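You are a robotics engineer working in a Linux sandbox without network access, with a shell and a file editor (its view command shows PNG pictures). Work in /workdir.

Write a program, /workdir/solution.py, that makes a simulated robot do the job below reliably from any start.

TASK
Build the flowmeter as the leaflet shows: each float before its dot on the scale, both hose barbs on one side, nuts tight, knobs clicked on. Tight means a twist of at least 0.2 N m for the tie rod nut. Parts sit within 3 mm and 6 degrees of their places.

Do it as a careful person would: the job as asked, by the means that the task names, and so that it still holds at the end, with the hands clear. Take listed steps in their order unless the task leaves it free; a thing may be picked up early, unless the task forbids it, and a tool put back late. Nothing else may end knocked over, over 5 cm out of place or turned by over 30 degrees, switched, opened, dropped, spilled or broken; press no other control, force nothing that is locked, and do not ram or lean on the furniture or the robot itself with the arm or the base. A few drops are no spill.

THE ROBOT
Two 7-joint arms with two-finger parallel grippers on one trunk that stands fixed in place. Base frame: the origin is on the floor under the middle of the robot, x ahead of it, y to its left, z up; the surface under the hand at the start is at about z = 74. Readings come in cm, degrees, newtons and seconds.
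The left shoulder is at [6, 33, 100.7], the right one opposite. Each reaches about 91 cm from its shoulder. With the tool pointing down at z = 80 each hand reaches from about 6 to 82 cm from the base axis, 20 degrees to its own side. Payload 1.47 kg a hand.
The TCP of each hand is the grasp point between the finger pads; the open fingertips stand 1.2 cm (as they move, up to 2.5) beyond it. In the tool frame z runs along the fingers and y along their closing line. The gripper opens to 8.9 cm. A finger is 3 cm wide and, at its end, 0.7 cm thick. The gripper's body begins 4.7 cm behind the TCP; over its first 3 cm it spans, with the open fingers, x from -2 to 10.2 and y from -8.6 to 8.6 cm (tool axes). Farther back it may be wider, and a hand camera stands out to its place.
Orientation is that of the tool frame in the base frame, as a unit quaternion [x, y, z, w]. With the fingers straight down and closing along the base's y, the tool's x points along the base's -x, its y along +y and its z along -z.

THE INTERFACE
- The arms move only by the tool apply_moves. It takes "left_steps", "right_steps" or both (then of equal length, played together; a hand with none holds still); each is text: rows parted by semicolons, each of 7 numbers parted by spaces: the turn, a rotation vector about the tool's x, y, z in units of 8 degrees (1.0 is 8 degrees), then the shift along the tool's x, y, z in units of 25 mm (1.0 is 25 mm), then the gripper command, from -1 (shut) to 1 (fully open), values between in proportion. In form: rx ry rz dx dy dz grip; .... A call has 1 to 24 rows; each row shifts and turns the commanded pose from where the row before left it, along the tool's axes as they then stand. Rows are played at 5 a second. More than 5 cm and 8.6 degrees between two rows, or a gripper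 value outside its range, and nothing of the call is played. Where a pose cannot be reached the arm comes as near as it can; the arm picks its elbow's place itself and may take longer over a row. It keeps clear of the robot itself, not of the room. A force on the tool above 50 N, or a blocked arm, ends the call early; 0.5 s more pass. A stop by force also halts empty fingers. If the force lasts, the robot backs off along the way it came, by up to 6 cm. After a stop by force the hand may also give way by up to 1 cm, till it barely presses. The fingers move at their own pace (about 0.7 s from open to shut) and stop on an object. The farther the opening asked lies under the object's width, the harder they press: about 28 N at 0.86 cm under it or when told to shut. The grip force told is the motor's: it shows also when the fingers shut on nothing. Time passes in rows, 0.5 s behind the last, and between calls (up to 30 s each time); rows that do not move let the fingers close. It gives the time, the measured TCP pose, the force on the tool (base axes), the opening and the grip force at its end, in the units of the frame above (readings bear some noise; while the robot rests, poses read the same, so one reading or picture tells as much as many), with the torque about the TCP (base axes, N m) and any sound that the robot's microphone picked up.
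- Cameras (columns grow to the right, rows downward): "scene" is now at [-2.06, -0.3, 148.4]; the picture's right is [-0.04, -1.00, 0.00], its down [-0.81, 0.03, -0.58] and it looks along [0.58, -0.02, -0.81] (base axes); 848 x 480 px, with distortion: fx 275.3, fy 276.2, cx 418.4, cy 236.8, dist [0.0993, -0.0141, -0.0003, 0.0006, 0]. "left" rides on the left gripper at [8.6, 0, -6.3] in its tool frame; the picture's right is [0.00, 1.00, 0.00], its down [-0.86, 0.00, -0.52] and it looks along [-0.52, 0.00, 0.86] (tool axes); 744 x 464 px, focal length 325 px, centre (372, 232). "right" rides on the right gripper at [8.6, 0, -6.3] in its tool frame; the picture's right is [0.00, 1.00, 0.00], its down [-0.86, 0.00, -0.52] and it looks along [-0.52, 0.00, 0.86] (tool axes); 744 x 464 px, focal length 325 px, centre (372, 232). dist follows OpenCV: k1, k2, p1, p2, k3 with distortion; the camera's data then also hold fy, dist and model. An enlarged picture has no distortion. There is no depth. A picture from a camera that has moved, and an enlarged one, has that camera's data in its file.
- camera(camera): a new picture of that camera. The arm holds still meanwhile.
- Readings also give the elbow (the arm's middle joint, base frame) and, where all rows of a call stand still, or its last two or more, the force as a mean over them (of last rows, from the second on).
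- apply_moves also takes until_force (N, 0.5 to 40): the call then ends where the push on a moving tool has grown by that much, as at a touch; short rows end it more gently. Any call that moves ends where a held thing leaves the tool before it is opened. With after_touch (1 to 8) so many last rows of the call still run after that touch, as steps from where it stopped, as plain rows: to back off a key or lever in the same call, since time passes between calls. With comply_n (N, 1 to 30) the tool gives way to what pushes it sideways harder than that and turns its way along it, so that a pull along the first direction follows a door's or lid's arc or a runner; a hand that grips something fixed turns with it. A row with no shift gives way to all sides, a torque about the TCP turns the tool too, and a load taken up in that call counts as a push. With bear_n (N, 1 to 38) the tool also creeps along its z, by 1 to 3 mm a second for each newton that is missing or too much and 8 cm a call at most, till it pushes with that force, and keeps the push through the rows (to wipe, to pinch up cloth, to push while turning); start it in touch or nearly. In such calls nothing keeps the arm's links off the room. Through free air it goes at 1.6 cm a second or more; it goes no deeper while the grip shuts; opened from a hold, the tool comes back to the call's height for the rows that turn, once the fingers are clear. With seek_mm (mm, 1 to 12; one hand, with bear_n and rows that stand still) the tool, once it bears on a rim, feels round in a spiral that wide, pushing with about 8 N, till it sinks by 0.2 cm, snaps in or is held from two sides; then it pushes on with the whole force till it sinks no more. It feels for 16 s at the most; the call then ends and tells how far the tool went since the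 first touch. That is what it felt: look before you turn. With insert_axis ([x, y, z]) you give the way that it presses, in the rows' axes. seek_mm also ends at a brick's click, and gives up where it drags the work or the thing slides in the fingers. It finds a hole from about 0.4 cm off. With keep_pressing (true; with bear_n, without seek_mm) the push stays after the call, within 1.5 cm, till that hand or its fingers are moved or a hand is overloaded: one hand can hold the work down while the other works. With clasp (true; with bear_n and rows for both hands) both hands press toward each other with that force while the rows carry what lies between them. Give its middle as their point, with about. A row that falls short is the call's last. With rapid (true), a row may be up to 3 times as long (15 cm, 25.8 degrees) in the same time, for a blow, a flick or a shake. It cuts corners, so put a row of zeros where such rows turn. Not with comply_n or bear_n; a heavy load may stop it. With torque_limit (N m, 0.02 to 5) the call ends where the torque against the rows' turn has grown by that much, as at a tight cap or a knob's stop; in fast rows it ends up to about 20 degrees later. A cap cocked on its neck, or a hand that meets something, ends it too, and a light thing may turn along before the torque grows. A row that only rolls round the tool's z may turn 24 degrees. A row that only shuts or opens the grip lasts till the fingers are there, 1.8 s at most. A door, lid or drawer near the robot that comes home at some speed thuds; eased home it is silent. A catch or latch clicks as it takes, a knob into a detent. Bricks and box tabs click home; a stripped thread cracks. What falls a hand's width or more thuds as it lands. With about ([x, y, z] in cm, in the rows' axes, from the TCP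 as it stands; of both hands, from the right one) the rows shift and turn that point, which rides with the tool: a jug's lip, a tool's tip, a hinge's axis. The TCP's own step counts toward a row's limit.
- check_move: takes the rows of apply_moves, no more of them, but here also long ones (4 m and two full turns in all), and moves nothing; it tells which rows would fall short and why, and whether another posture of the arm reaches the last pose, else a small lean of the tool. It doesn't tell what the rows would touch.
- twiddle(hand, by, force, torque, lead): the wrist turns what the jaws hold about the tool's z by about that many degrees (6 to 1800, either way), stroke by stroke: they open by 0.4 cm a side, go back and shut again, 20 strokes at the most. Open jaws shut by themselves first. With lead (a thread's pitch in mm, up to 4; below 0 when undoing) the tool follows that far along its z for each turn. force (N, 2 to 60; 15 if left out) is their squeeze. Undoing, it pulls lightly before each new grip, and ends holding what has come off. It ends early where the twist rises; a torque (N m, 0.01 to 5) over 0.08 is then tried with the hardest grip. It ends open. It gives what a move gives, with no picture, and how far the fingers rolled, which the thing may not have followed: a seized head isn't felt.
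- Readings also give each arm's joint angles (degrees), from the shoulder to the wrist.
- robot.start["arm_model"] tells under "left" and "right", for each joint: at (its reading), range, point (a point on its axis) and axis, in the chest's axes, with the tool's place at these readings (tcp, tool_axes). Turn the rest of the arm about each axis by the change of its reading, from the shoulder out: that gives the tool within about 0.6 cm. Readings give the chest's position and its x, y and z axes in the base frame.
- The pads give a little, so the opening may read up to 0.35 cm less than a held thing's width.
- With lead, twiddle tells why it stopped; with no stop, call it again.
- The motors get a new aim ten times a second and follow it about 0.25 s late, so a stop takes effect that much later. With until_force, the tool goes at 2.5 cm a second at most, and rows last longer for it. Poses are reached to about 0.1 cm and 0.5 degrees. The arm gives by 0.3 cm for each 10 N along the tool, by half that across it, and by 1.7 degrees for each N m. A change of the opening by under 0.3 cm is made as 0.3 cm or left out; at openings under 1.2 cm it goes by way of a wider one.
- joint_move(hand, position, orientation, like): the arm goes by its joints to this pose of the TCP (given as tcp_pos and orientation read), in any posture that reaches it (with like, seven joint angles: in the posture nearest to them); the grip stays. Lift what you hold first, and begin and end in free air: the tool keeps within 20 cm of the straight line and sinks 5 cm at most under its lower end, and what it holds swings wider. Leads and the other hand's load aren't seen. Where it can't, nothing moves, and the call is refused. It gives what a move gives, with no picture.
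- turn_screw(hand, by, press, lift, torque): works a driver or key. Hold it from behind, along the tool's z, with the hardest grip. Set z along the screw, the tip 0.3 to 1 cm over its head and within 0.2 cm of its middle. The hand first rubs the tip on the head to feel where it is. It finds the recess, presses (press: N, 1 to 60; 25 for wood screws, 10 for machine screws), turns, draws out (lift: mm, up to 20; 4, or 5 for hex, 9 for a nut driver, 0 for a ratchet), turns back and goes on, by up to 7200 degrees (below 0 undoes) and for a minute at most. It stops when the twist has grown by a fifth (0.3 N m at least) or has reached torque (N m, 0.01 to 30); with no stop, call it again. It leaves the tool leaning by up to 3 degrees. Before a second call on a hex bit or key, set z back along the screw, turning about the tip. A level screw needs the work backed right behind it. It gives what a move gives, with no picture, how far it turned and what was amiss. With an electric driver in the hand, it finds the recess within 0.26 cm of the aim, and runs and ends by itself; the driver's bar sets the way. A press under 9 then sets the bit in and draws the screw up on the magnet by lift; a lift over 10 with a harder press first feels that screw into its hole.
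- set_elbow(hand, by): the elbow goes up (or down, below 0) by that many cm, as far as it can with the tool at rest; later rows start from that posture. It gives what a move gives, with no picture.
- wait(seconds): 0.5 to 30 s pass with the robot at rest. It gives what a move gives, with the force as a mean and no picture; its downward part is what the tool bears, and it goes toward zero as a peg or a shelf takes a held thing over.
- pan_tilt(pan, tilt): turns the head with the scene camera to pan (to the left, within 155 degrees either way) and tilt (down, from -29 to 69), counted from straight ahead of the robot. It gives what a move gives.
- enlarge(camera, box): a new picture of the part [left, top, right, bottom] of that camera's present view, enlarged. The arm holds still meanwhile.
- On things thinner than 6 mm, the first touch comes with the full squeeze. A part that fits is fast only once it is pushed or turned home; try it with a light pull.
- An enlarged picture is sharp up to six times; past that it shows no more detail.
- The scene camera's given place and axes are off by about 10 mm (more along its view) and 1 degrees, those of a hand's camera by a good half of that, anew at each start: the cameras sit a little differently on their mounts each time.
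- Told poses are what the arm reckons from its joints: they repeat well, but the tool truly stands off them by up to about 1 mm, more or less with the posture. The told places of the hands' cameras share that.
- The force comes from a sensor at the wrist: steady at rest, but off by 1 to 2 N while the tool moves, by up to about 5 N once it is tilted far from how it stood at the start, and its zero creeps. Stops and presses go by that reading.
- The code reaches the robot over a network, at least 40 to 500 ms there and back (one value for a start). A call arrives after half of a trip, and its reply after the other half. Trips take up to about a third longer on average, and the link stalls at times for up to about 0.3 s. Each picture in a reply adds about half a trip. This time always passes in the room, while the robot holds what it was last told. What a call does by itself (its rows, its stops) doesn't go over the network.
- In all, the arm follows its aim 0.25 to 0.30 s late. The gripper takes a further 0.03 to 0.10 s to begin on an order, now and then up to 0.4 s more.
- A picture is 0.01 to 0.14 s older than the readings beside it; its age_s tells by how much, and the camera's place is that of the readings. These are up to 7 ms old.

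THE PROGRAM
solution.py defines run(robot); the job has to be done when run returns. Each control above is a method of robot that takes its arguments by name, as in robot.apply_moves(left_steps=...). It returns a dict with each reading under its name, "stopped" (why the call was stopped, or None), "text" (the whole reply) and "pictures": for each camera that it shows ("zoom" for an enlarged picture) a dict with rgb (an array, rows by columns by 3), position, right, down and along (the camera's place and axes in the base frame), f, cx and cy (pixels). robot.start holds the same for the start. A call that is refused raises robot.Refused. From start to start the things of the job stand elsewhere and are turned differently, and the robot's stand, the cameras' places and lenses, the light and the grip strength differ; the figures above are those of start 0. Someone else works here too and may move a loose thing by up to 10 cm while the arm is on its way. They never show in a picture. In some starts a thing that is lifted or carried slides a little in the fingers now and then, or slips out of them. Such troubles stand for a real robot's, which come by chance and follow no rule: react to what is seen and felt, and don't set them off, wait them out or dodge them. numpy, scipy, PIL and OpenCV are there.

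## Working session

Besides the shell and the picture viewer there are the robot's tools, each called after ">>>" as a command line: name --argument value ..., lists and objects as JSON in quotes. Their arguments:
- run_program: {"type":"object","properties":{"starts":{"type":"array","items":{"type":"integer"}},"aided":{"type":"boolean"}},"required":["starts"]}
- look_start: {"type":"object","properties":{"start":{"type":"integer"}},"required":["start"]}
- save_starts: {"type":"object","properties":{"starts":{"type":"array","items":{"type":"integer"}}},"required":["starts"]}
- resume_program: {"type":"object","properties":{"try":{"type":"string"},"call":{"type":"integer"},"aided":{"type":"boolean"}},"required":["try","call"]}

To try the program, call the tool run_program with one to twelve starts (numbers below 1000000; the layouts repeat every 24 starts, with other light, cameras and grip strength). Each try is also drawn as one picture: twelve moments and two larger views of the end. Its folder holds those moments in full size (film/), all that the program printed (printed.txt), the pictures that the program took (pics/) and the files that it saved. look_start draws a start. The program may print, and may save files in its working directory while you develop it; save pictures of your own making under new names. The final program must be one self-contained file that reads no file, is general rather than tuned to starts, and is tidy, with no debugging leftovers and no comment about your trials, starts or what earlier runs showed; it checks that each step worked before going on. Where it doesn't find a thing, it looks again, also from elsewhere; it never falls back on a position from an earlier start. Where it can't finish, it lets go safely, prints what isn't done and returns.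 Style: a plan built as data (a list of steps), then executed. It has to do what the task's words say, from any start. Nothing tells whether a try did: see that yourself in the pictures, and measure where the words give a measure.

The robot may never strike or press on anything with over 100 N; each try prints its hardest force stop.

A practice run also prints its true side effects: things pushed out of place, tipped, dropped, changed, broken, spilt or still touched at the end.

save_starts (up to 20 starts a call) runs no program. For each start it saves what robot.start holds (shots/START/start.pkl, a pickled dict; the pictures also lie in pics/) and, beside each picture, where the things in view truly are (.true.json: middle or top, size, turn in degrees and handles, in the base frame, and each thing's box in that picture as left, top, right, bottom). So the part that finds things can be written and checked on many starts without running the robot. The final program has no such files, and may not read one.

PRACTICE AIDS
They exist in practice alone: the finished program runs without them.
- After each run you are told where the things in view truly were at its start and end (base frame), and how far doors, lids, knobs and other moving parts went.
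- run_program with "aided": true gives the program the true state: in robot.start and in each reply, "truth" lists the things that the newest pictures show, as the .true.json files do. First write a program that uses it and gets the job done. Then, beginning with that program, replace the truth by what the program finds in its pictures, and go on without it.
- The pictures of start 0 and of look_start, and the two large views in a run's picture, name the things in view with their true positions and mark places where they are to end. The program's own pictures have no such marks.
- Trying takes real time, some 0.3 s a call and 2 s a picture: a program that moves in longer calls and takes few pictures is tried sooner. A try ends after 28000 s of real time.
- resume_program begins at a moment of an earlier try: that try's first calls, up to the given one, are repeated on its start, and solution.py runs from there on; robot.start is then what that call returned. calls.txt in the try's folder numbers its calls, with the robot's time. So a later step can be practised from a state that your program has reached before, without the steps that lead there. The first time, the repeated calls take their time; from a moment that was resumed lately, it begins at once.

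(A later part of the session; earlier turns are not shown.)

```bash
cd /workdir && grep -n "def lies_flat" -A 28 src/06_planning.py && sed -n 1,330p src/06_planning.py
```

```text
74:def lies_flat(thing):
75-    return thing.kind in PLATES and carry(thing.pose, thing.kind.shape.corners)[:, 2].max() < TABLE + 1
76-
77-
78-def spot_of(plate):
79-    """The place on the table under a lying plate's middle, as a level pose whose x points to the plate's top."""
80-    return flat(*plate.middle[:2], TABLE, heading_of(plate.pose[:3, 2]))
81-
82-
83-def place_of(spot, near=(0, 0, 0)):
84-    """A spot's x, y and heading, this within half a turn of that of the place near."""
85-    return np.append(spot[:2, 3], near[2] + wrap(heading_of(spot[:3, 0]) - near[2]))
86-
87-
88-def spots_at(places):
89-    return flats(np.insert(places[:, :2], 2, TABLE, axis=1), places[:, 2])
90-
91-
92-def laid(plate, spot):
93-    """The pose of a lying plate on that spot."""
94-    face_up = turn(Y, 90) @ turn(Z, 90 * np.sign(plate.pose[2, 1]))
95-    return spot @ shift(z=plate.kind.width / 2) @ face_up @ frame(-plate.kind.shape.middle)
96-
97-
98-def scoop(plate, pick):
99-    """The opening, and two poses, that bring the fingers round the top of a fallen plate.
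100-
101-    On its further way to the pose pick the lower finger raises the plate, if that lies too flat to be held.
102-    """


# ---------------------------------------------------------------- planning

SPINS = np.array([turn(Z, angle) for angle in range(0, 360, 15)])
LOOK_HEIGHT, ROD_LOOK_HEIGHT = 4.5, 7.0
SIDESTEPS = np.vstack([[0, 0]] + [circle(radius, 0, 100)[0][:, :2] for radius in (3, 6, 10, 15)])
LEDGES = np.array([0, 0.6, 1.2, 1.55])  # heights of the low edges that a fallen part may lie against
DRAGS = circle(2.8, 0, 100)[0]
BRINK = 1.8  # how far inside the rim the middle of a plate lies that is to be scooped up
SPREAD = 7.0  # the opening with which the fingertips slide and turn a plate
SQUARE = grid(*[spaced(-5.4, 5.4, 1.8)] * 2, [0])  # points under a lying plate
SLIDE_UNITS = np.array([1, 1, 1 / 7])  # what a cm along x or y and a degree count in a plate's way
TRUNK = Box((-30, 20), (-52, 52), (0, 73.3))  # the part of the robot that carries the arms' columns
PAD_EDGE = np.vstack([grid(spaced(-1.57, 1.57, 0.3), [0], [0]), grid((-1.57, 1.57), [0], spaced(-3, 0, 0.3))])


@dataclass
class Goal:
    """A part is to be let go in one of these poses. It comes from above. The other fields are as for a Seat."""
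    poses: np.ndarray
    level: float = TABLE
    rim: float = np.inf
    lean: float = 65.0
    firm: bool = True
    push: float = 3.0
    entry: float = 0.4  # how far it goes down after it meets what takes it
    slack: float = 1.0  # how much higher it may come to rest
    seat: Seat = None

    @property
    def hover(self):
        return self.entry + 2.2


@dataclass
class Transfer:
    """One hand takes a thing at the pose pick, carries it in the pose hold, and lets it go at the pose place."""
    cost: float
    arm: "Arm"
    thing: Thing
    hold: np.ndarray
    pick: np.ndarray
    place: np.ndarray
    goal: Goal


@dataclass
class Course:
    """A tow of the base: the rod's x, the bearing and the length. Things in the way must first leave the ground."""
    rod: float
    bearing: float
    length: float
    arm: "Arm"
    grip: np.ndarray
    in_the_way: list
    ground: np.ndarray


@dataclass
class Stroke:
    """Fingertips bear on a thing in the pose start, and drag it through the motions."""
    arm: "Arm"
    start: np.ndarray
    opening: float
    motions: list


def slant(plate):
    """How far a plate's face is from upright."""
    return abs(angle_between(plate.pose[:3, 1], Z) - 90)


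def lies_flat(thing):
    return thing.kind in PLATES and carry(thing.pose, thing.kind.shape.corners)[:, 2].max() < TABLE + 1


def spot_of(plate):
    """The place on the table under a lying plate's middle, as a level pose whose x points to the plate's top."""
    return flat(*plate.middle[:2], TABLE, heading_of(plate.pose[:3, 2]))


def place_of(spot, near=(0, 0, 0)):
    """A spot's x, y and heading, this within half a turn of that of the place near."""
    return np.append(spot[:2, 3], near[2] + wrap(heading_of(spot[:3, 0]) - near[2]))


def spots_at(places):
    return flats(np.insert(places[:, :2], 2, TABLE, axis=1), places[:, 2])


def laid(plate, spot):
    """The pose of a lying plate on that spot."""
    face_up = turn(Y, 90) @ turn(Z, 90 * np.sign(plate.pose[2, 1]))
    return spot @ shift(z=plate.kind.width / 2) @ face_up @ frame(-plate.kind.shape.middle)


def scoop(plate, pick):
    """The opening, and two poses, that bring the fingers round the top of a fallen plate.

    On its further way to the pose pick the lower finger raises the plate, if that lies too flat to be held.
    """
    normal, top = pick[:3, 1] * np.sign(pick[2, 1]), plate.pose[:3, 2]
    raised = unit(top - normal * (top @ normal))
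    steep = np.tan(np.radians(angle_between(raised, top)))
    under = frame(plate.kind.shape.high[2] * (top - raised) + 1.5 * steep * normal) @ pick
    return plate.kind.opening + 2.2 * steep, [frame(3.5 * raised) @ under, under]


def touching(point, height, pitches=(0, 15, -15, 30, -30)):
    """Poses of the fingertips that point down at that place."""
    return np.concatenate([shift(*point, height) @ SPINS @ turn(Y, 180 + pitch) for pitch in pitches])


def spun(kind, pose):
    """The poses that are the same to a part and leave the fingers' closing line level."""
    poses = pose @ SPINS if kind.round else pose[None]
    return poses[np.abs(poses[:, 2, 1]) < max(0.2, np.abs(poses[:, 2, 1]).min() + 0.01)]


def seat_goal(seat, base):
    entry = seat.mouth - seat.place[2] - seat.drop
    return Goal(spun(seat.kind, base @ shift(*seat.place) @ shift(z=seat.drop)), base[2, 3] + seat.level, seat.rim,
                seat.lean, seat.firm, seat.push, entry, np.clip(0.45 * entry, 0.3, 0.45), seat)


def lean_of(poses):
    return np.degrees(np.arccos(np.clip(-poses[..., 2, 2], -1, 1)))


def alike(poses, pose, angle):
    """Which of the poses are near that pose and turned from it by less than the angle."""
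    return ((np.linalg.norm(poses[:, :3, 3] - pose[:3, 3], axis=1) < 9)
            & (np.linalg.norm(rotation_vector(inverse(pose) @ poses), axis=1) < angle))


class Space:
    """The room that things, the table and the robot's trunk leave to an arm."""

    def __init__(self, bench, arms, without=()):
        self.bench, self.arms, self.things = bench, arms, bench.cloud(without)
        column, feet = cylinder(10, 62, 108).surface(2.5), [arm.chain.shoulder * (1, 1, 0) for arm in arms]
        neck = cylinder(4, 62, 150).surface(2.5) + np.mean(feet, axis=0) - 10 * X
        self.cloud = np.vstack([self.things, neck] + [column + foot for foot in feet])

    def gap(self, shape, pose, above=-np.inf, within=3.0):
        """How near a shape comes to anything that is higher than above."""
        points = self.cloud[(np.linalg.norm(self.cloud - carry(pose, shape.middle), axis=1) < shape.radius + within)
                            & (self.cloud[:, 2] > above)]
        points = (points - pose[:3, 3]) @ pose[:3, :3]
        points = points[np.all((points > shape.low - within) & (points < shape.high + within), axis=1)]
        to_table = carry(pose, shape.corners)[:, 2].min() - TABLE if above < TABLE - 1 else within
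        return min(shape.distance(points).min(initial=within), to_table)

    def arm_gap(self, chain, posture):
        """How near the forearm and the wrist come to things, to the other arm's column or to the table."""
        joints = chain.forward(posture[None])[1][0]
        centres = joints[4] + spaced(0, 1, 0.2)[:, None] * (joints[3] - joints[4])
        to_things = np.linalg.norm(self.things[::5, None] - centres, axis=2).min(initial=20)
        other, = (arm.chain.shoulder for arm in self.arms if arm.chain is not chain)
        to_column = np.linalg.norm((centres - other)[:, :2], axis=1).min()
        return min(to_things - 9, to_column - 21, centres[:, 2].min() - TABLE - 7)

    def at_work(self, pose, opening):
        """The hand's least gap where it comes straight down to work. The fingers may come close to what is below."""
        tips = carry(pose, fingers(opening).corners)[:, 2].min()
        return min(self.gap(fingers(opening), pose, above=tips - 0.05), self.gap(BODY, pose) - 0.6)

    def under_way(self, pose, opening, load):
        """The least gap of the hand and of what it holds."""
        shapes = [(fingers(opening), pose), (BODY, pose)] + ([(load.kind.shape, pose @ load.pose)] if load else [])
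        return min(self.gap(shape, at) for shape, at in shapes)

    def lets_scoop(self, plate, chain, posture, pick):
        """Whether the fingers can get round the top of a fallen plate. Beyond the rim they may go below the table."""
        opening, poses = scoop(plate, pick)
        postures, strain = chain.solve(poses, posture)
        jaws = fingers(round(opening, 1))
        points = carry(poses[1], np.vstack([jaws.cloud, BODY.corners]))
        return (np.isfinite(strain).all() and postures[:, 3].max() < 162 and TRUNK.distance(points).min() > 1.5
                and ((points[:, 2] > TABLE + 0.1) | (self.bench.inland(points) < -0.6)).all()
                and all(self.gap(jaws, pose, TABLE) > 0.05 and self.gap(BODY, pose, TABLE) > 2
                        for pose in (*poses, between(poses[1], pick, 0.5))))

    def sight(self, eye, focus):
        """A cost for things near a line of sight, and for a line that is nearly level."""
        ray, offsets = unit(eye - focus), self.things - focus
        along = offsets @ ray
        amid = (along > 2.2) & (along < np.linalg.norm(eye - focus))
        miss = np.linalg.norm(offsets[amid] - along[amid, None] * ray, axis=1).min(initial=2.0)
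        return (2 - miss) ** 2 + (max(0, angle_between(ray, Z) - 65) / 12) ** 2


@dataclass
class Site:
    """Where a hand is to work: its opening, from how much higher it looks first, at what, and an easy lean."""
    opening: float
    raised: float
    focus: np.ndarray
    easy_lean: float
    least_gap: float = 0.05
    plate: Thing = None  # the fallen plate that is to be taken there

    @classmethod
    def of_thing(cls, thing):
        return cls(thing.kind.release, LOOK_HEIGHT, carry(thing.pose, np.mean(thing.kind.zone) * Z), 35,
                   plate=thing if thing.fallen and thing.kind in PLATES else None)

    @classmethod
    def of_goal(cls, goal, kind):
        return cls(kind.release, goal.hover, goal.poses[0, :3, 3] + goal.entry * Z, 22)

    def rate(self, arm, poses, shunned):
        """Postures for these poses of the hand, and their costs. Poses near shunned ones cost more."""
        postures, costs = np.zeros((len(poses), 7)), np.full(len(poses), np.inf)
        near = np.linalg.norm(carry(poses, [-WRIST * Z])[:, 0] - arm.chain.shoulder, axis=1) < FULL_STRETCH + 8
        if near.any():
            above, high = arm.chain.solve(shift(z=self.raised) @ poses[near])
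            postures[near], low = arm.chain.solve(poses[near], above)
            costs[near] = (low + high) / 2
        costs += (lean_of(poses) / self.easy_lean) ** 2 + 0.15 * (lean_of(poses) > 3)
        costs += np.minimum(25 * np.abs(poses[:, 2, 1]), 6)
        costs += 0.002 * np.abs(postures[:, 6] - arm.posture[6]) + 0.6 * ~alike(poses, arm.aim, 5)
        return postures, costs + 2.0 * sum(alike(poses, pose, 35) for pose in shunned)

    def cheapest(self, space, arm, poses, postures, costs, bound):
        """The best of these poses once the hand's room and view are counted, as (cost, pose)."""
        best = (bound, None)
        for index in np.argsort(costs):
            if costs[index] >= best[0]:
                break
            gap, eye = space.at_work(poses[index], self.opening), (poses[index] @ MOUNT)[:3, 3] + self.raised * Z
            if gap < self.least_gap:
                continue
            cost = costs[index] + 2.5 * max(0, 1.2 - gap) ** 2 + space.sight(eye, self.focus)
            if cost < best[0] and space.arm_gap(arm.chain, postures[index]) > 1.5 and (
                    not self.plate or space.lets_scoop(self.plate, arm.chain, postures[index], poses[index])):
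                best = (cost, poses[index])
        return best


def best_hold(kind, pitch, aside, limits):
    """The hold with that pitch that gets the most of a part between the pads, aside of their middle, and that length.

    Each limit (the part's pose, level, rim) keeps the pads above that level within rim of the part's axis.
    """
    pitched = turn(Y, 180 + pitch)
    tips = grid(spaced(-1.6, 1.6, 0.08), [0], spaced(kind.zone[0] - 0.8, kind.zone[1] + 0.6, 0.05))
    edges = tips[:, None] + carry(pitched, PAD_EDGE)
    free = np.ones(len(tips), bool)
    for pose, level, rim in limits:
        free &= ((edges @ pose[2, :3] + pose[2, 3] > level + 0.17) | (np.abs(edges[..., 0]) > rim)).all(1)
    axis = (grid([0], [0], spaced(*kind.zone, 0.05)) - tips[:, None]) @ pitched[:3, :3]
    covered = (np.abs(axis[..., 0]) < 1.35) & (axis[..., 2] < -0.1) & (axis[..., 2] > -3.6)
    lengths = 0.05 * covered.sum(1) * free
    middles = (axis * covered[..., None]).sum(1) / np.maximum(covered.sum(1), 1)[:, None]
    astray = (0.2 + abs(aside)) * np.abs(middles[:, 0] - aside)
    best = np.argmax(np.minimum(lengths, 1) + 0.3 * lengths - astray + 0.05 * middles[:, 2] - 2 * (lengths < 0.3))
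    return inverse(frame(tips[best]) @ pitched @ shift(z=-fingertip(kind.width))), lengths[best]


def grips(thing, goal, floor=TABLE, aside=0):
    """The ways to hold a thing for a goal, each as (cost, hold, the hand's poses at the start, those at the goal)."""
    kind, starts = thing.kind, spun(thing.kind, thing.pose)
    if kind in PLATES:
        raising = -np.sign(thing.pose[2, 1]) * np.unique(np.maximum(slant(thing) - np.array([45, 60]), 0))
        starts = np.array([thing.pose @ turn(X, roll) for roll in (raising if thing.fallen else (0, -4.5, 4.5))])
    for flip, pitch in grid((0,) if kind.round else (0, 180), np.arange(-180, 180, 7.5)):
        facing = turn(Z, flip) @ turn(Y, 180 + pitch)
        begin, end = starts[lean_of(starts @ facing) < 65], goal.poses[lean_of(goal.poses @ facing) < goal.lean]
        if not len(begin) or not len(end):
            continue
        hold, length = best_hold(kind, pitch, aside, [(begin[0] @ turn(Z, flip), floor, np.inf),
                                                      (end[0] @ turn(Z, flip), goal.level, goal.rim)])
        for offset in kind.offsets if length > 0.28 else ():
            held = hold @ turn(Z, flip) @ shift(-offset)
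            if BODY.distance(carry(held, kind.shape.cloud)).min() > 0.5:
                cost = 2 * max(0, 1 - length) + 0.1 * abs(offset)
                yield cost, held, begin @ inverse(held), end @ inverse(held)


def plan_route(space, arm, goal, opening):
    """Legs, each a list of poses, that take the hand from where it is to the goal: up, across and down."""
    def gap(pose):
        return space.under_way(pose, opening, arm.load)

    def climb(pose, posture, height):
        """A pose at that height that is reached in a straight line, and its posture."""
        rise, need = max(0.0, height - pose[2, 3]), np.clip(gap(pose) - 0.35, 0.05, 1.2) if gap(pose) > 0.1 else -np.inf
        vias = np.array([shift(*offset, rise) @ pose for offset in SIDESTEPS])
        postures, strain = arm.chain.solve(vias, posture)
        for index in np.argsort(strain + np.linalg.norm(SIDESTEPS, axis=1) / 2)[:min(12, np.isfinite(strain).sum())]:
            shares = spaced(0, 1, 1.5 / (apart(pose, vias[index])[0] + 1e-3))[1:]
            if gap(vias[index]) > 2 and all(gap(between(pose, vias[index], share)) > need for share in shares):
                return vias[index], postures[index]
        return None

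    end, strain = arm.chain.solve(goal)
    if np.isinf(strain[0]):
        raise Setback("a pose is out of reach")
    lowest = max(goal[2, 3], arm.aim[2, 3]) if arm.load else TABLE + ROD_TOP + 5
    for height in lowest + np.array([0, 2, 4, 6, 8, 11, 14, 17, 21, 26]):
        up, down = climb(arm.aim, arm.posture, height), climb(goal, end[0], height)
        if not up or not down:
            continue
        postures = up[1] + spaced(0, 1, 3 / (np.abs(down[1] - up[1]).max() + 1))[1:, None] * (down[1] - up[1])
        across = list(arm.chain.forward(postures)[0])[:-1]
        if all(gap(pose) > 2 for pose in across) and all(space.arm_gap(arm.chain, q) > 2 for q in postures[::3]):
            return [[up[0]], across + [down[0]], [goal]]
    raise Setback("there is no free way for the hand")


def cheapest_way(spots, tolls, start, end):
    """A smooth line over some of the spots from start to end, along which the tolls add up to the least."""
    tree = cKDTree(spots)
    links = tree.sparse_distance_matrix(tree, 4.6 * CELL, output_type="coo_matrix")
    links.data *= tolls[links.row] + tolls[links.col]
    first, last = tree.query([start, end])[1]
    way, onward = [first], dijkstra(links, indices=last, return_predecessors=True)[1]
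    while onward[way[-1]] >= 0:
        way.append(onward[way[-1]])
    corners = np.vstack([start, spots[way[1:-1]], end])
    marks = np.append(0, np.cumsum(np.linalg.norm(np.diff(corners, axis=0), axis=1)))
    line = np.column_stack([np.interp(np.linspace(0, marks[-1], 100), marks, values) for values in corners.T])
    padded = np.pad(line, ((99, 99), (0, 0)), "reflect", reflect_type="odd")
    return gaussian_filter1d(padded, 150 / max(marks[-1], 6), axis=0)[99:-99]


def low_route(space, arm, goal):
    """Legs that carry a load low and over bare table, where it takes least harm if it slips. None if there are none."""
```

```bash
cd /workdir && sed -n 330,660p src/06_planning.py
```

```text
    """Legs that carry a load low and over bare table, where it takes least harm if it slips. None if there are none."""
    chain, start, end = arm.chain, arm.aim[:3, 3] * (1, 1, 0), goal[:3, 3] * (1, 1, 0)
    final, strain = chain.solve(goal)
    if np.isinf(strain[0]) or np.linalg.norm(end - start) < 4:
        return None
    postures = np.linspace(arm.posture, final[0], 200)
    swing = chain.forward(postures)[0]
    load = carry(arm.load.pose, arm.load.kind.shape.cloud)
    points = np.vstack([load, fingers(arm.load.kind.width).cloud, BODY.cloud])

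    def distances(spots):
        return np.linalg.norm(spots - start, axis=1), np.linalg.norm(spots - end, axis=1)

    def hand_over(spots):
        """For each spot: the hand's pose over it, at height zero, and a posture that is near that."""
        gone, left = distances(spots)
        stage = np.round(199 * np.clip((gone / (gone + left) - 0.12) / 0.68, 0, 1)).astype(int)
        poses = swing[stage]
        veer = heading_of(spots - chain.shoulder) - heading_of(poses[:, :3, 3] - chain.shoulder)
        veer = wrap(veer) * np.minimum(np.minimum(stage, 199 - stage) / 50, 1)
        poses[:, :3, 3] = 0
        return flats(spots, veer) @ poses, postures[stage]

    spots = GROUND.reshape(*GROUND_SHAPE, 3)[::2, ::2].reshape(-1, 3) * (1, 1, 0)
    spots = spots[sum(distances(spots)) < np.linalg.norm(end - start) + 45]
    poses, wide = hand_over(spots)[0], Relief(space.cloud, 2.5)
    poses[:, 2, 3] = wide.lift(poses, points[np.unique(np.round(points / 2.5), axis=0, return_index=True)[1]])
    wrists = carry(poses, [-WRIST * Z])[:, 0] - chain.shoulder
    tolls = (1 + 0.4 * (poses[:, 2, 3] - poses[:, 2, 3].min()) + 6 * (wide.at(spots) > TABLE + 0.5)
             + (np.maximum(14 - space.bench.inland(spots), 0) / 4) ** 2
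             + (np.maximum(np.linalg.norm(wrists, axis=1) - FULL_STRETCH + 7, 0) / 1.5) ** 2
             + (np.maximum(28 - np.linalg.norm(wrists[:, :2], axis=1), 0) / 2) ** 2)
    line = cheapest_way(spots, tolls, start, end)
    poses, seeds = hand_over(line)
    heights = Relief(space.cloud, 1.25).lift(poses, points) + 1.5
    heights[[0, -1]] = np.maximum(heights[[0, -1]], (arm.aim[2, 3], goal[2, 3]))
    ramps = 2 * np.linalg.norm(line[1] - line[0]) * np.abs(np.arange(len(line))[:, None] - np.arange(len(line)))
    poses[:, 2, 3] = (heights - ramps).max(1)
    postures, strain = chain.solve(poses, seeds)
    if np.isinf(strain).any() or np.abs(np.diff(postures, axis=0)).max() > 20 or any(
            space.arm_gap(chain, posture) < 1.5 for posture in postures[::6]):
        return None
    return [[poses[0]], list(poses[1:]), [goal]]


def tow(rod, bearing, length):
    """How the base moves when the rod at x = rod is drawn along a straight way: the rest follows like a trailer."""
    lag = np.degrees(2 * np.arctan(np.tan(np.radians(bearing / 2)) * np.exp(-length / 16.5)))
    return flat(rod, 0, 0, bearing) @ shift(length * np.sign(rod)) @ turn(Z, -lag) @ shift(-rod)


TOW_LENGTHS = np.arange(2, 21, 2)
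TOWS = grid(RODS, range(-105, 106, 15), TOW_LENGTHS)
TOW_MOTIONS = np.array([tow(*row) for row in TOWS])
FOOTPRINT = Box((-11, 11), (-5, 5), (-1, 1))


class Planner:
    """Chooses hands, holds and poses. It avoids hand poses near the shunned ones, which have led to setbacks."""

    def __init__(self, bench, arms):
        self.bench, self.arms, self.shunned = bench, arms, []

    def space(self, *without):
        return Space(self.bench, self.arms, without)

    def nearest_arm(self, point):
        return min(self.arms, key=lambda arm: np.linalg.norm(arm.chain.shoulder - point))

    def transfer(self, thing, goal, asides=(0,)):
        """The best way for one hand to bring a thing to a goal, or None."""
        space, start, end = self.space(thing), Site.of_thing(thing), Site.of_goal(goal, thing.kind)
        foot = max(TABLE, carry(thing.pose, thing.kind.shape.cloud)[:, 2].min())
        floors = foot + LEDGES if (thing.fallen or any(asides)) and thing.kind not in PLATES else [TABLE]
        ways = [way for floor, aside in grid(floors, asides) for way in grips(thing, goal, floor, aside)]
        best, bound, options = None, 25.0, []
        if not ways:
            return None
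        for arm in self.arms:
            rated = []
            for site, column in ((start, 2), (end, 3)):
                poses = np.concatenate([way[column] for way in ways])
                cuts = np.cumsum([len(way[column]) for way in ways])[:-1]
                rated.append(zip(*(np.split(values, cuts) for values in (poses, *site.rate(arm, poses, self.shunned)))))
            options += [(way[0] + 0.4 * arm.parked, arm, way[1], *ends) for way, *ends in zip(ways, *rated)]
        options.sort(key=lambda option: option[0] + option[3][2].min() + option[4][2].min())
        for cost, arm, hold, picks, places in options:
            if cost + picks[2].min() + places[2].min() >= bound:
                break
            placing, place = end.cheapest(space, arm, *places, bound - cost - picks[2].min())
            if place is not None:
                picking, pick = start.cheapest(space, arm, *picks, bound - cost - placing)
                if pick is not None:
                    bound = cost + placing + picking
                    best = Transfer(bound, arm, thing, hold, pick, place, goal)
        return best

    def placing(self, arm, goal):
        """The best pose in which a hand lets go of its load at a goal, or None."""
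        poses, site = goal.poses @ inverse(arm.load.pose), replace(Site.of_goal(goal, arm.load.kind), least_gap=-0.25)
        poses = poses[lean_of(poses) < goal.lean + 10]
        if len(poses):
            return site.cheapest(self.space(), arm, poses, *site.rate(arm, poses, self.shunned), np.inf)[1]
        return None

    def lookout(self, arm, point, suits=None):
        """A pose of the hand for a close look at a point. suits tells which directions from it to the eye will do."""
        poses = np.concatenate([frame(point + height * Z) @ SPINS @ turn(Y, 180 + pitch) @ shift(z=-2.5)
                                for pitch, height in grid((-30, -15, 0, 15, 30), (2.5, 6))])
        if suits:
            poses = poses[suits(unit((poses @ MOUNT)[:, :3, 3] - point))]
        site = Site(arm.opening, 0.0, point, 35, 0.8)
        _, pose = site.cheapest(self.space(), arm, poses, *site.rate(arm, poses, self.shunned + [arm.aim]), np.inf)
        if pose is None:
            raise Setback("there is no room for a close look")
        return pose

    # -- dragging what cannot be taken

    def stroke(self, thing, tips, opening, motions, costs=0.0):
        """The best way to drag a thing through motions with the fingertips in one of the poses tips, or None."""
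        space, poses = self.space(thing), tips @ shift(z=-fingertip(opening))
        space.cloud = np.vstack([space.cloud] + [carry(inverse(motion), space.cloud) for motion in motions])
        site, options = Site(opening, LOOK_HEIGHT, tips[0, :3, 3], 11), []
        for arm in self.arms:
            postures, total = site.rate(arm, poses, self.shunned)
            later = postures
            for motion in motions:
                later, strain = arm.chain.solve(motion @ poses, later)
                total += strain / len(motions)
            options.append((*site.cheapest(space, arm, poses, postures, total + costs, 30.0), arm))
        _, pose, arm = min(options, key=lambda option: option[0])
        return None if pose is None else Stroke(arm, pose, opening, motions)

    def dragging(self, thing):
        """A stroke of the shut fingertips that drags a thing away from what hems it in, or None."""
        space, cloud, shape = self.space(thing), carry(thing.pose, thing.kind.shape.cloud), thing.kind.shape
        way = max(DRAGS * (1 if thing.kind.round else 2), key=lambda way: sum(
            space.gap(shape, frame(share * way) @ thing.pose, cloud[:, 2].min() + 0.2)
            for share in (0.1, 0.2, 0.4, 0.7, 1)) + min(8, self.bench.inland(thing.middle + way) - way @ way / 4) / 2)
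        if thing.kind.round:
            spots, radius = thing.middle + np.outer((0, 0.4, 0.9), unit(way)), shape.high[0] + 0.1
        elif thing.kind is BLOCK:
            spots, radius = carry(thing.pose, grid((-6.3, 6.3), [0], [1.2])), 1.2
        elif slant(thing) > 45:
            downhill = unit(thing.pose[:3, 1] * (1, 1, 0)) * np.sign(thing.pose[2, 1])
            spots, radius = thing.middle + np.outer((3.3, 1.5, 0), downhill), 1.0
        else:
            spots, radius = cloud[cloud[:, 2] > cloud[:, 2].max() - 0.7].mean(0) + np.outer((0, 0.5), unit(way)), 1.0
        tips = np.concatenate([touching(spot[:2], cloud[np.linalg.norm((cloud - spot)[:, :2], axis=1) < radius, 2].max())
                               for spot in spots])
        return self.stroke(thing, tips, 0.0, [frame(way / 2), frame(way)], 2 * np.abs(tips[:, :3, 1] @ unit(way)))

    def rolling(self, block):
        """A stroke that tips the block off its side, by the edge that is nearest to its bottom, or None."""
        way = -unit(block.pose[:3, 2] * (1, 1, 0))
        if self.space(block).gap(block.kind.shape, frame(3.3 * way) @ block.pose, TABLE + 0.2) < 0.1:
            return None
        edges = carry(block.pose, grid((-6.3, 6.3), [np.sign(block.pose[2, 1]) * block.kind.shape.high[1]], [0]))
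        tips = np.concatenate([touching(edge[:2], edge[2], [0]) for edge in edges])
        tips[:, :3, 3] += np.outer(np.abs(way @ tips[:, :3, :2]) @ (1.57, 0.7) - 0.6, way)
        return self.stroke(block, tips, 0.0, [frame(1.5 * way), frame(3 * way)])

    def slide_tolls(self, plate, places):
        """What it costs a lying plate to pass over places, given as x, y and heading."""
        square = carry(spots_at(places), SQUARE)
        small = [thing for thing in self.bench.things if thing.kind.colour or thing.kind is BLOCK]
        tolls = 1 + (np.maximum(7 - self.bench.inland(places), 0) / 3) ** 2
        for without, margin, toll in (([], 0.7, 2), (small, 0.5, 20), (small, 2.0, 0.4), (small, 4.0, 0.1)):
            tolls += toll * (Relief(self.bench.cloud([plate, *without]), margin).at(square) > TABLE + 0.1).sum(1)
        return tolls

    def brink(self, plate, goal):
        """The handiest spot at the rim from which a lying plate can be brought to a goal."""
        points = GROUND[np.abs(self.bench.inland(GROUND)) < CELL / 2][::4]
        spots = np.array([self.bench.edge_at(point) @ shift(-BRINK) @ turn(Z, skew)
                          for point in points for skew in (0, -25, 25, -45, 45)])
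        start, was = place_of(spot_of(plate)), plate.pose
        ways = np.array([place_of(spot, start) for spot in spots]) - start
        tolls = self.slide_tolls(plate, (start + np.concatenate(np.multiply.outer(spaced(0, 1, 0.1), ways))))
        tolls = tolls.reshape(-1, len(spots))
        costs = np.minimum(tolls, 5).mean(0) * np.linalg.norm(ways * SLIDE_UNITS, axis=1) + 4 * tolls[-1]
        costs[TRUNK.distance(carry(spots, 8 * X)[:, 0]) < 2.5] = np.inf
        for _ in range(60):
            best = np.argmin(costs)
            costs[np.linalg.norm((ways - ways[best]) * SLIDE_UNITS, axis=1) < 5] = np.inf
            plate.pose = laid(plate, spots[best])
            transfer, plate.pose = self.transfer(plate, goal), was
            if transfer:
                return spots[best]
        raise Setback(f"there is no place to scoop up the {plate.kind.name}")

    def slide_way(self, plate, brink):
        """The spots over which a lying plate is best slid to the brink."""
        start = place_of(spot_of(plate))
        ends = np.array([start, place_of(brink, start)]) * SLIDE_UNITS
        nodes = grid(*(np.arange(low, high, 2 * CELL) for low, high in
                       zip(ends.min(0) - (18, 18, 6), ends.max(0) + (18, 18, 6))))
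        nodes = nodes[self.bench.inland(nodes) > BRINK]
        return spots_at(cheapest_way(nodes, self.slide_tolls(plate, nodes / SLIDE_UNITS), *ends) / SLIDE_UNITS)

    def sliding(self, plate, way):
        """A stroke of the spread fingertips that takes a lying plate over the first part of its way, or None."""
        tips = touching(carry(way[0], -X)[:2], TABLE + plate.kind.width)
        pace = np.hypot(*np.multiply(apart(way[0], way[1]), SLIDE_UNITS[1:]))
        strokes = (self.stroke(plate, tips, SPREAD, [way[round(index)] @ inverse(way[0]) for index in
                                                     spaced(0, 1, 0.2)[1:] * min(len(way) - 1, length / pace)])
                   for length in (11, 7, 4, 2))
        return next(filter(None, strokes), None)

    # -- halts on the table

    def halts(self, thing, stance, arms, keep_out=np.zeros((0, 3)), drop=0.0):
        """Goals on bare parts of the table where a thing may be put down, the handiest for these arms first."""
        bench, shape = self.bench, thing.kind.shape
        spots = GROUND[bench.bare & (bench.inland(GROUND) > 3)][::5]
        headings = range(0, 360 if stance == 90 or not thing.kind.round else 1, 30)
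        poses = np.array([resting(thing.kind, stance, 0, 0, heading) for heading in headings])
        length = (shape.high - shape.middle) * (Z if thing.kind.round else X)
        spine = carry(poses, shape.middle + np.outer(spaced(-1, 1, 3 / length.sum()), length)) + spots[:, None, None]
        taken = cKDTree(np.vstack([bench.cloud([thing])[::3], keep_out])[:, :2])
        room = np.minimum(taken.query(spine[..., :2])[0] - shape.high[1], bench.inland(spine) - 2).min(-1)
        costs = 0.3 * np.maximum(0, 8 - room.max(1)) ** 1.5 + 0.02 * np.linalg.norm(spots - thing.middle, axis=1)
        for arm in arms:
            costs += ((np.linalg.norm((spots - arm.chain.shoulder)[:, :2], axis=1) - 50) / 12) ** 2
        costs[room.max(1) < 2] = np.inf
        for _ in range(8):
            if np.isfinite(costs).any():
                best = np.argmin(costs)
                costs[np.linalg.norm(spots - spots[best], axis=1) < 6] = np.inf
                roomy = shift(*spots[best, :2], drop) @ poses[room[best] >= np.clip(room[best].max() - 1, 2, 4)]
                yield Goal(np.concatenate([spun(thing.kind, pose) for pose in roomy]), firm=not drop)

    def detour(self, thing, goal):
        """A transfer on the table after which a part can be brought to its goal, or None."""
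        now, was = stance_of(thing.pose), thing.pose
        arms = [self.nearest_arm(point) for point in (thing.middle, goal.poses[0, :3, 3])]
        asides = next((asides for asides in ((0,), (-1, 1))
                       if self.transfer(thing, Goal(spun(thing.kind, was)), asides)), None)
        if thing.kind in PLATES or not asides:
            return None
        for stance in [now] if any(asides) else {0: [0], 90: [90, 0], 180: [90, 180]}[now]:
            drop = 0.7 * (stance != now and thing.kind in SMALL)
            for halt in self.halts(thing, stance, arms, drop=drop):
                options, groups = [], min(6, len(halt.poses)) if stance == 90 or not thing.kind.round else 1
                for poses in np.array_split(halt.poses, groups):
                    if first := self.transfer(thing, replace(halt, poses=poses), asides):
                        thing.pose = shift(z=-drop) @ first.place @ first.hold
                        second = self.transfer(thing, goal)
                        thing.pose = was
                        if second or now == 180 or any(asides):
                            options.append((first.cost + (second.cost if second else 25), first))
                if options:
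                    return min(options, key=lambda option: option[0])[1]
        return None

    def clearing(self, thing, toward, keep_out):
        """A transfer that takes a thing off the ground that is to be kept free, or None."""
        arms = [self.nearest_arm(point) for point in (thing.middle, toward)]
        transfers = (self.transfer(thing, halt) for halt in self.halts(thing, stance_of(thing.pose), arms, keep_out))
        return next(filter(None, transfers), None)

    # -- drawing the base within reach

    def remoteness(self, poses):
        """For poses of the base: a cost for its rods, columns and slots being far from the arms that serve them."""
        def beyond(points, reach, source=None):
            away = [np.linalg.norm((carry(poses, points) - arm.chain.shoulder)[..., :2], axis=-1)
                    for arm in ([self.nearest_arm(source.middle)] if source else self.arms)]
            return (np.maximum(np.min(away, axis=0) - reach, 0) ** 2).sum(-1)

        return (beyond(grid(RODS, [0], [0]), 61.5) + beyond(grid(COLUMNS, [0], [0]), 72, self.bench.one(RACK))
                + beyond(grid([0], (-SLOT, SLOT), [0]), 64, self.bench.one(STAND)))

    def tow_series(self, base):
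        """Series of one or two rows of TOWS that are worth their effort, the best first, with the things they sweep."""
        others = [thing for thing in self.bench.things if thing is not base and not thing.on]
        outlines = [1.5 * np.unique(np.round(carry(thing.pose, thing.kind.shape.cloud) * (1, 1, 0) / 1.5), axis=0)
                    for thing in others]
        points, firsts = np.vstack(outlines) + TABLE * Z, np.cumsum([0] + [len(outline) for outline in outlines[:-1]])
        tolls = np.array([5 if thing.kind.colour else 12 if thing.kind is BLOCK else 1e4 for thing in others])

        def gaps(poses):
            return np.minimum.reduceat(FOOTPRINT.distance(carry(inverse(poses), points)), firsts, axis=-1)

        def onward(pose, swept):
            """For each tow from a pose: where the base ends, the things swept by then, and the cost of both."""
            poses = pose @ TOW_MOTIONS
            over_the_rim = self.bench.inland(carry(poses, FOOTPRINT.surface(30))).min(1) < 1.5
            hits = np.column_stack([gaps(poses) < margins, over_the_rim]).reshape(-1, len(TOW_LENGTHS), len(others) + 1)
            hits = np.logical_or.accumulate(hits, axis=1).reshape(len(poses), -1)
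            swept = swept | hits[:, :-1]
            return poses, swept, self.remoteness(poses) + swept @ tolls + 1e4 * hits[:, -1]

        margins = np.minimum([10 if thing.kind is LEAFLET else 2.5 for thing in others], gaps(base.pose) - 0.5)
        series, efforts, worth = [], 3 + 0.1 * TOWS[:, 2], self.remoteness(base.pose) - 3
        for first, (pose, swept, cost) in enumerate(zip(*onward(base.pose, False))):
            if swept @ tolls + efforts[first] < worth and cost < 1e4:
                _, both, costs = onward(pose, swept)
                second = np.argmin(costs + efforts)
                series += [(cost + efforts[first], [first], swept),
                           (costs[second] + efforts[first] + efforts[second], [first, second], both[second])]
        return [(TOWS[rows], [thing for thing, hit in zip(others, swept) if hit])
                for cost, rows, swept in sorted(series, key=lambda entry: entry[0]) if cost < worth]

    def course(self, base):
        """The next tow that brings the base nearer, or None if there is no need or no way."""
        space = self.space()
        for tows, swept in self.tow_series(base)[:20]:
            rod = Thing(ROD, base.pose @ shift(tows[0, 0]))
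            way = carry(base.pose @ tow(*tows[0]), tows[0, 0] * X) - rod.pose[:3, 3]
            poses = np.concatenate([begin for _, _, begin, _ in grips(rod, Goal(spun(ROD, rod.pose), lean=50))])
            site, options = replace(Site.of_thing(rod), raised=ROD_LOOK_HEIGHT), []
            for arm in self.arms:
                postures, costs = site.rate(arm, poses, self.shunned)
                costs += site.rate(arm, shift(*way) @ poses, ())[1]
                options.append((*site.cheapest(space, arm, poses, postures, costs, 30.0), arm))
            _, grip, arm = min(options, key=lambda option: option[0])
            if grip is not None:
                passed = [base.pose]
                for x, bearing, length in tows:
                    passed += [passed[-1] @ tow(x, bearing, part) for part in spaced(0, length, 2)]
                ground = carry(np.array(passed), FOOTPRINT.surface(2.0) * (1.1, 1.2, 0)).reshape(-1, 3)
                return Course(*tows[0], arm, grip, swept, ground)
        return None
```

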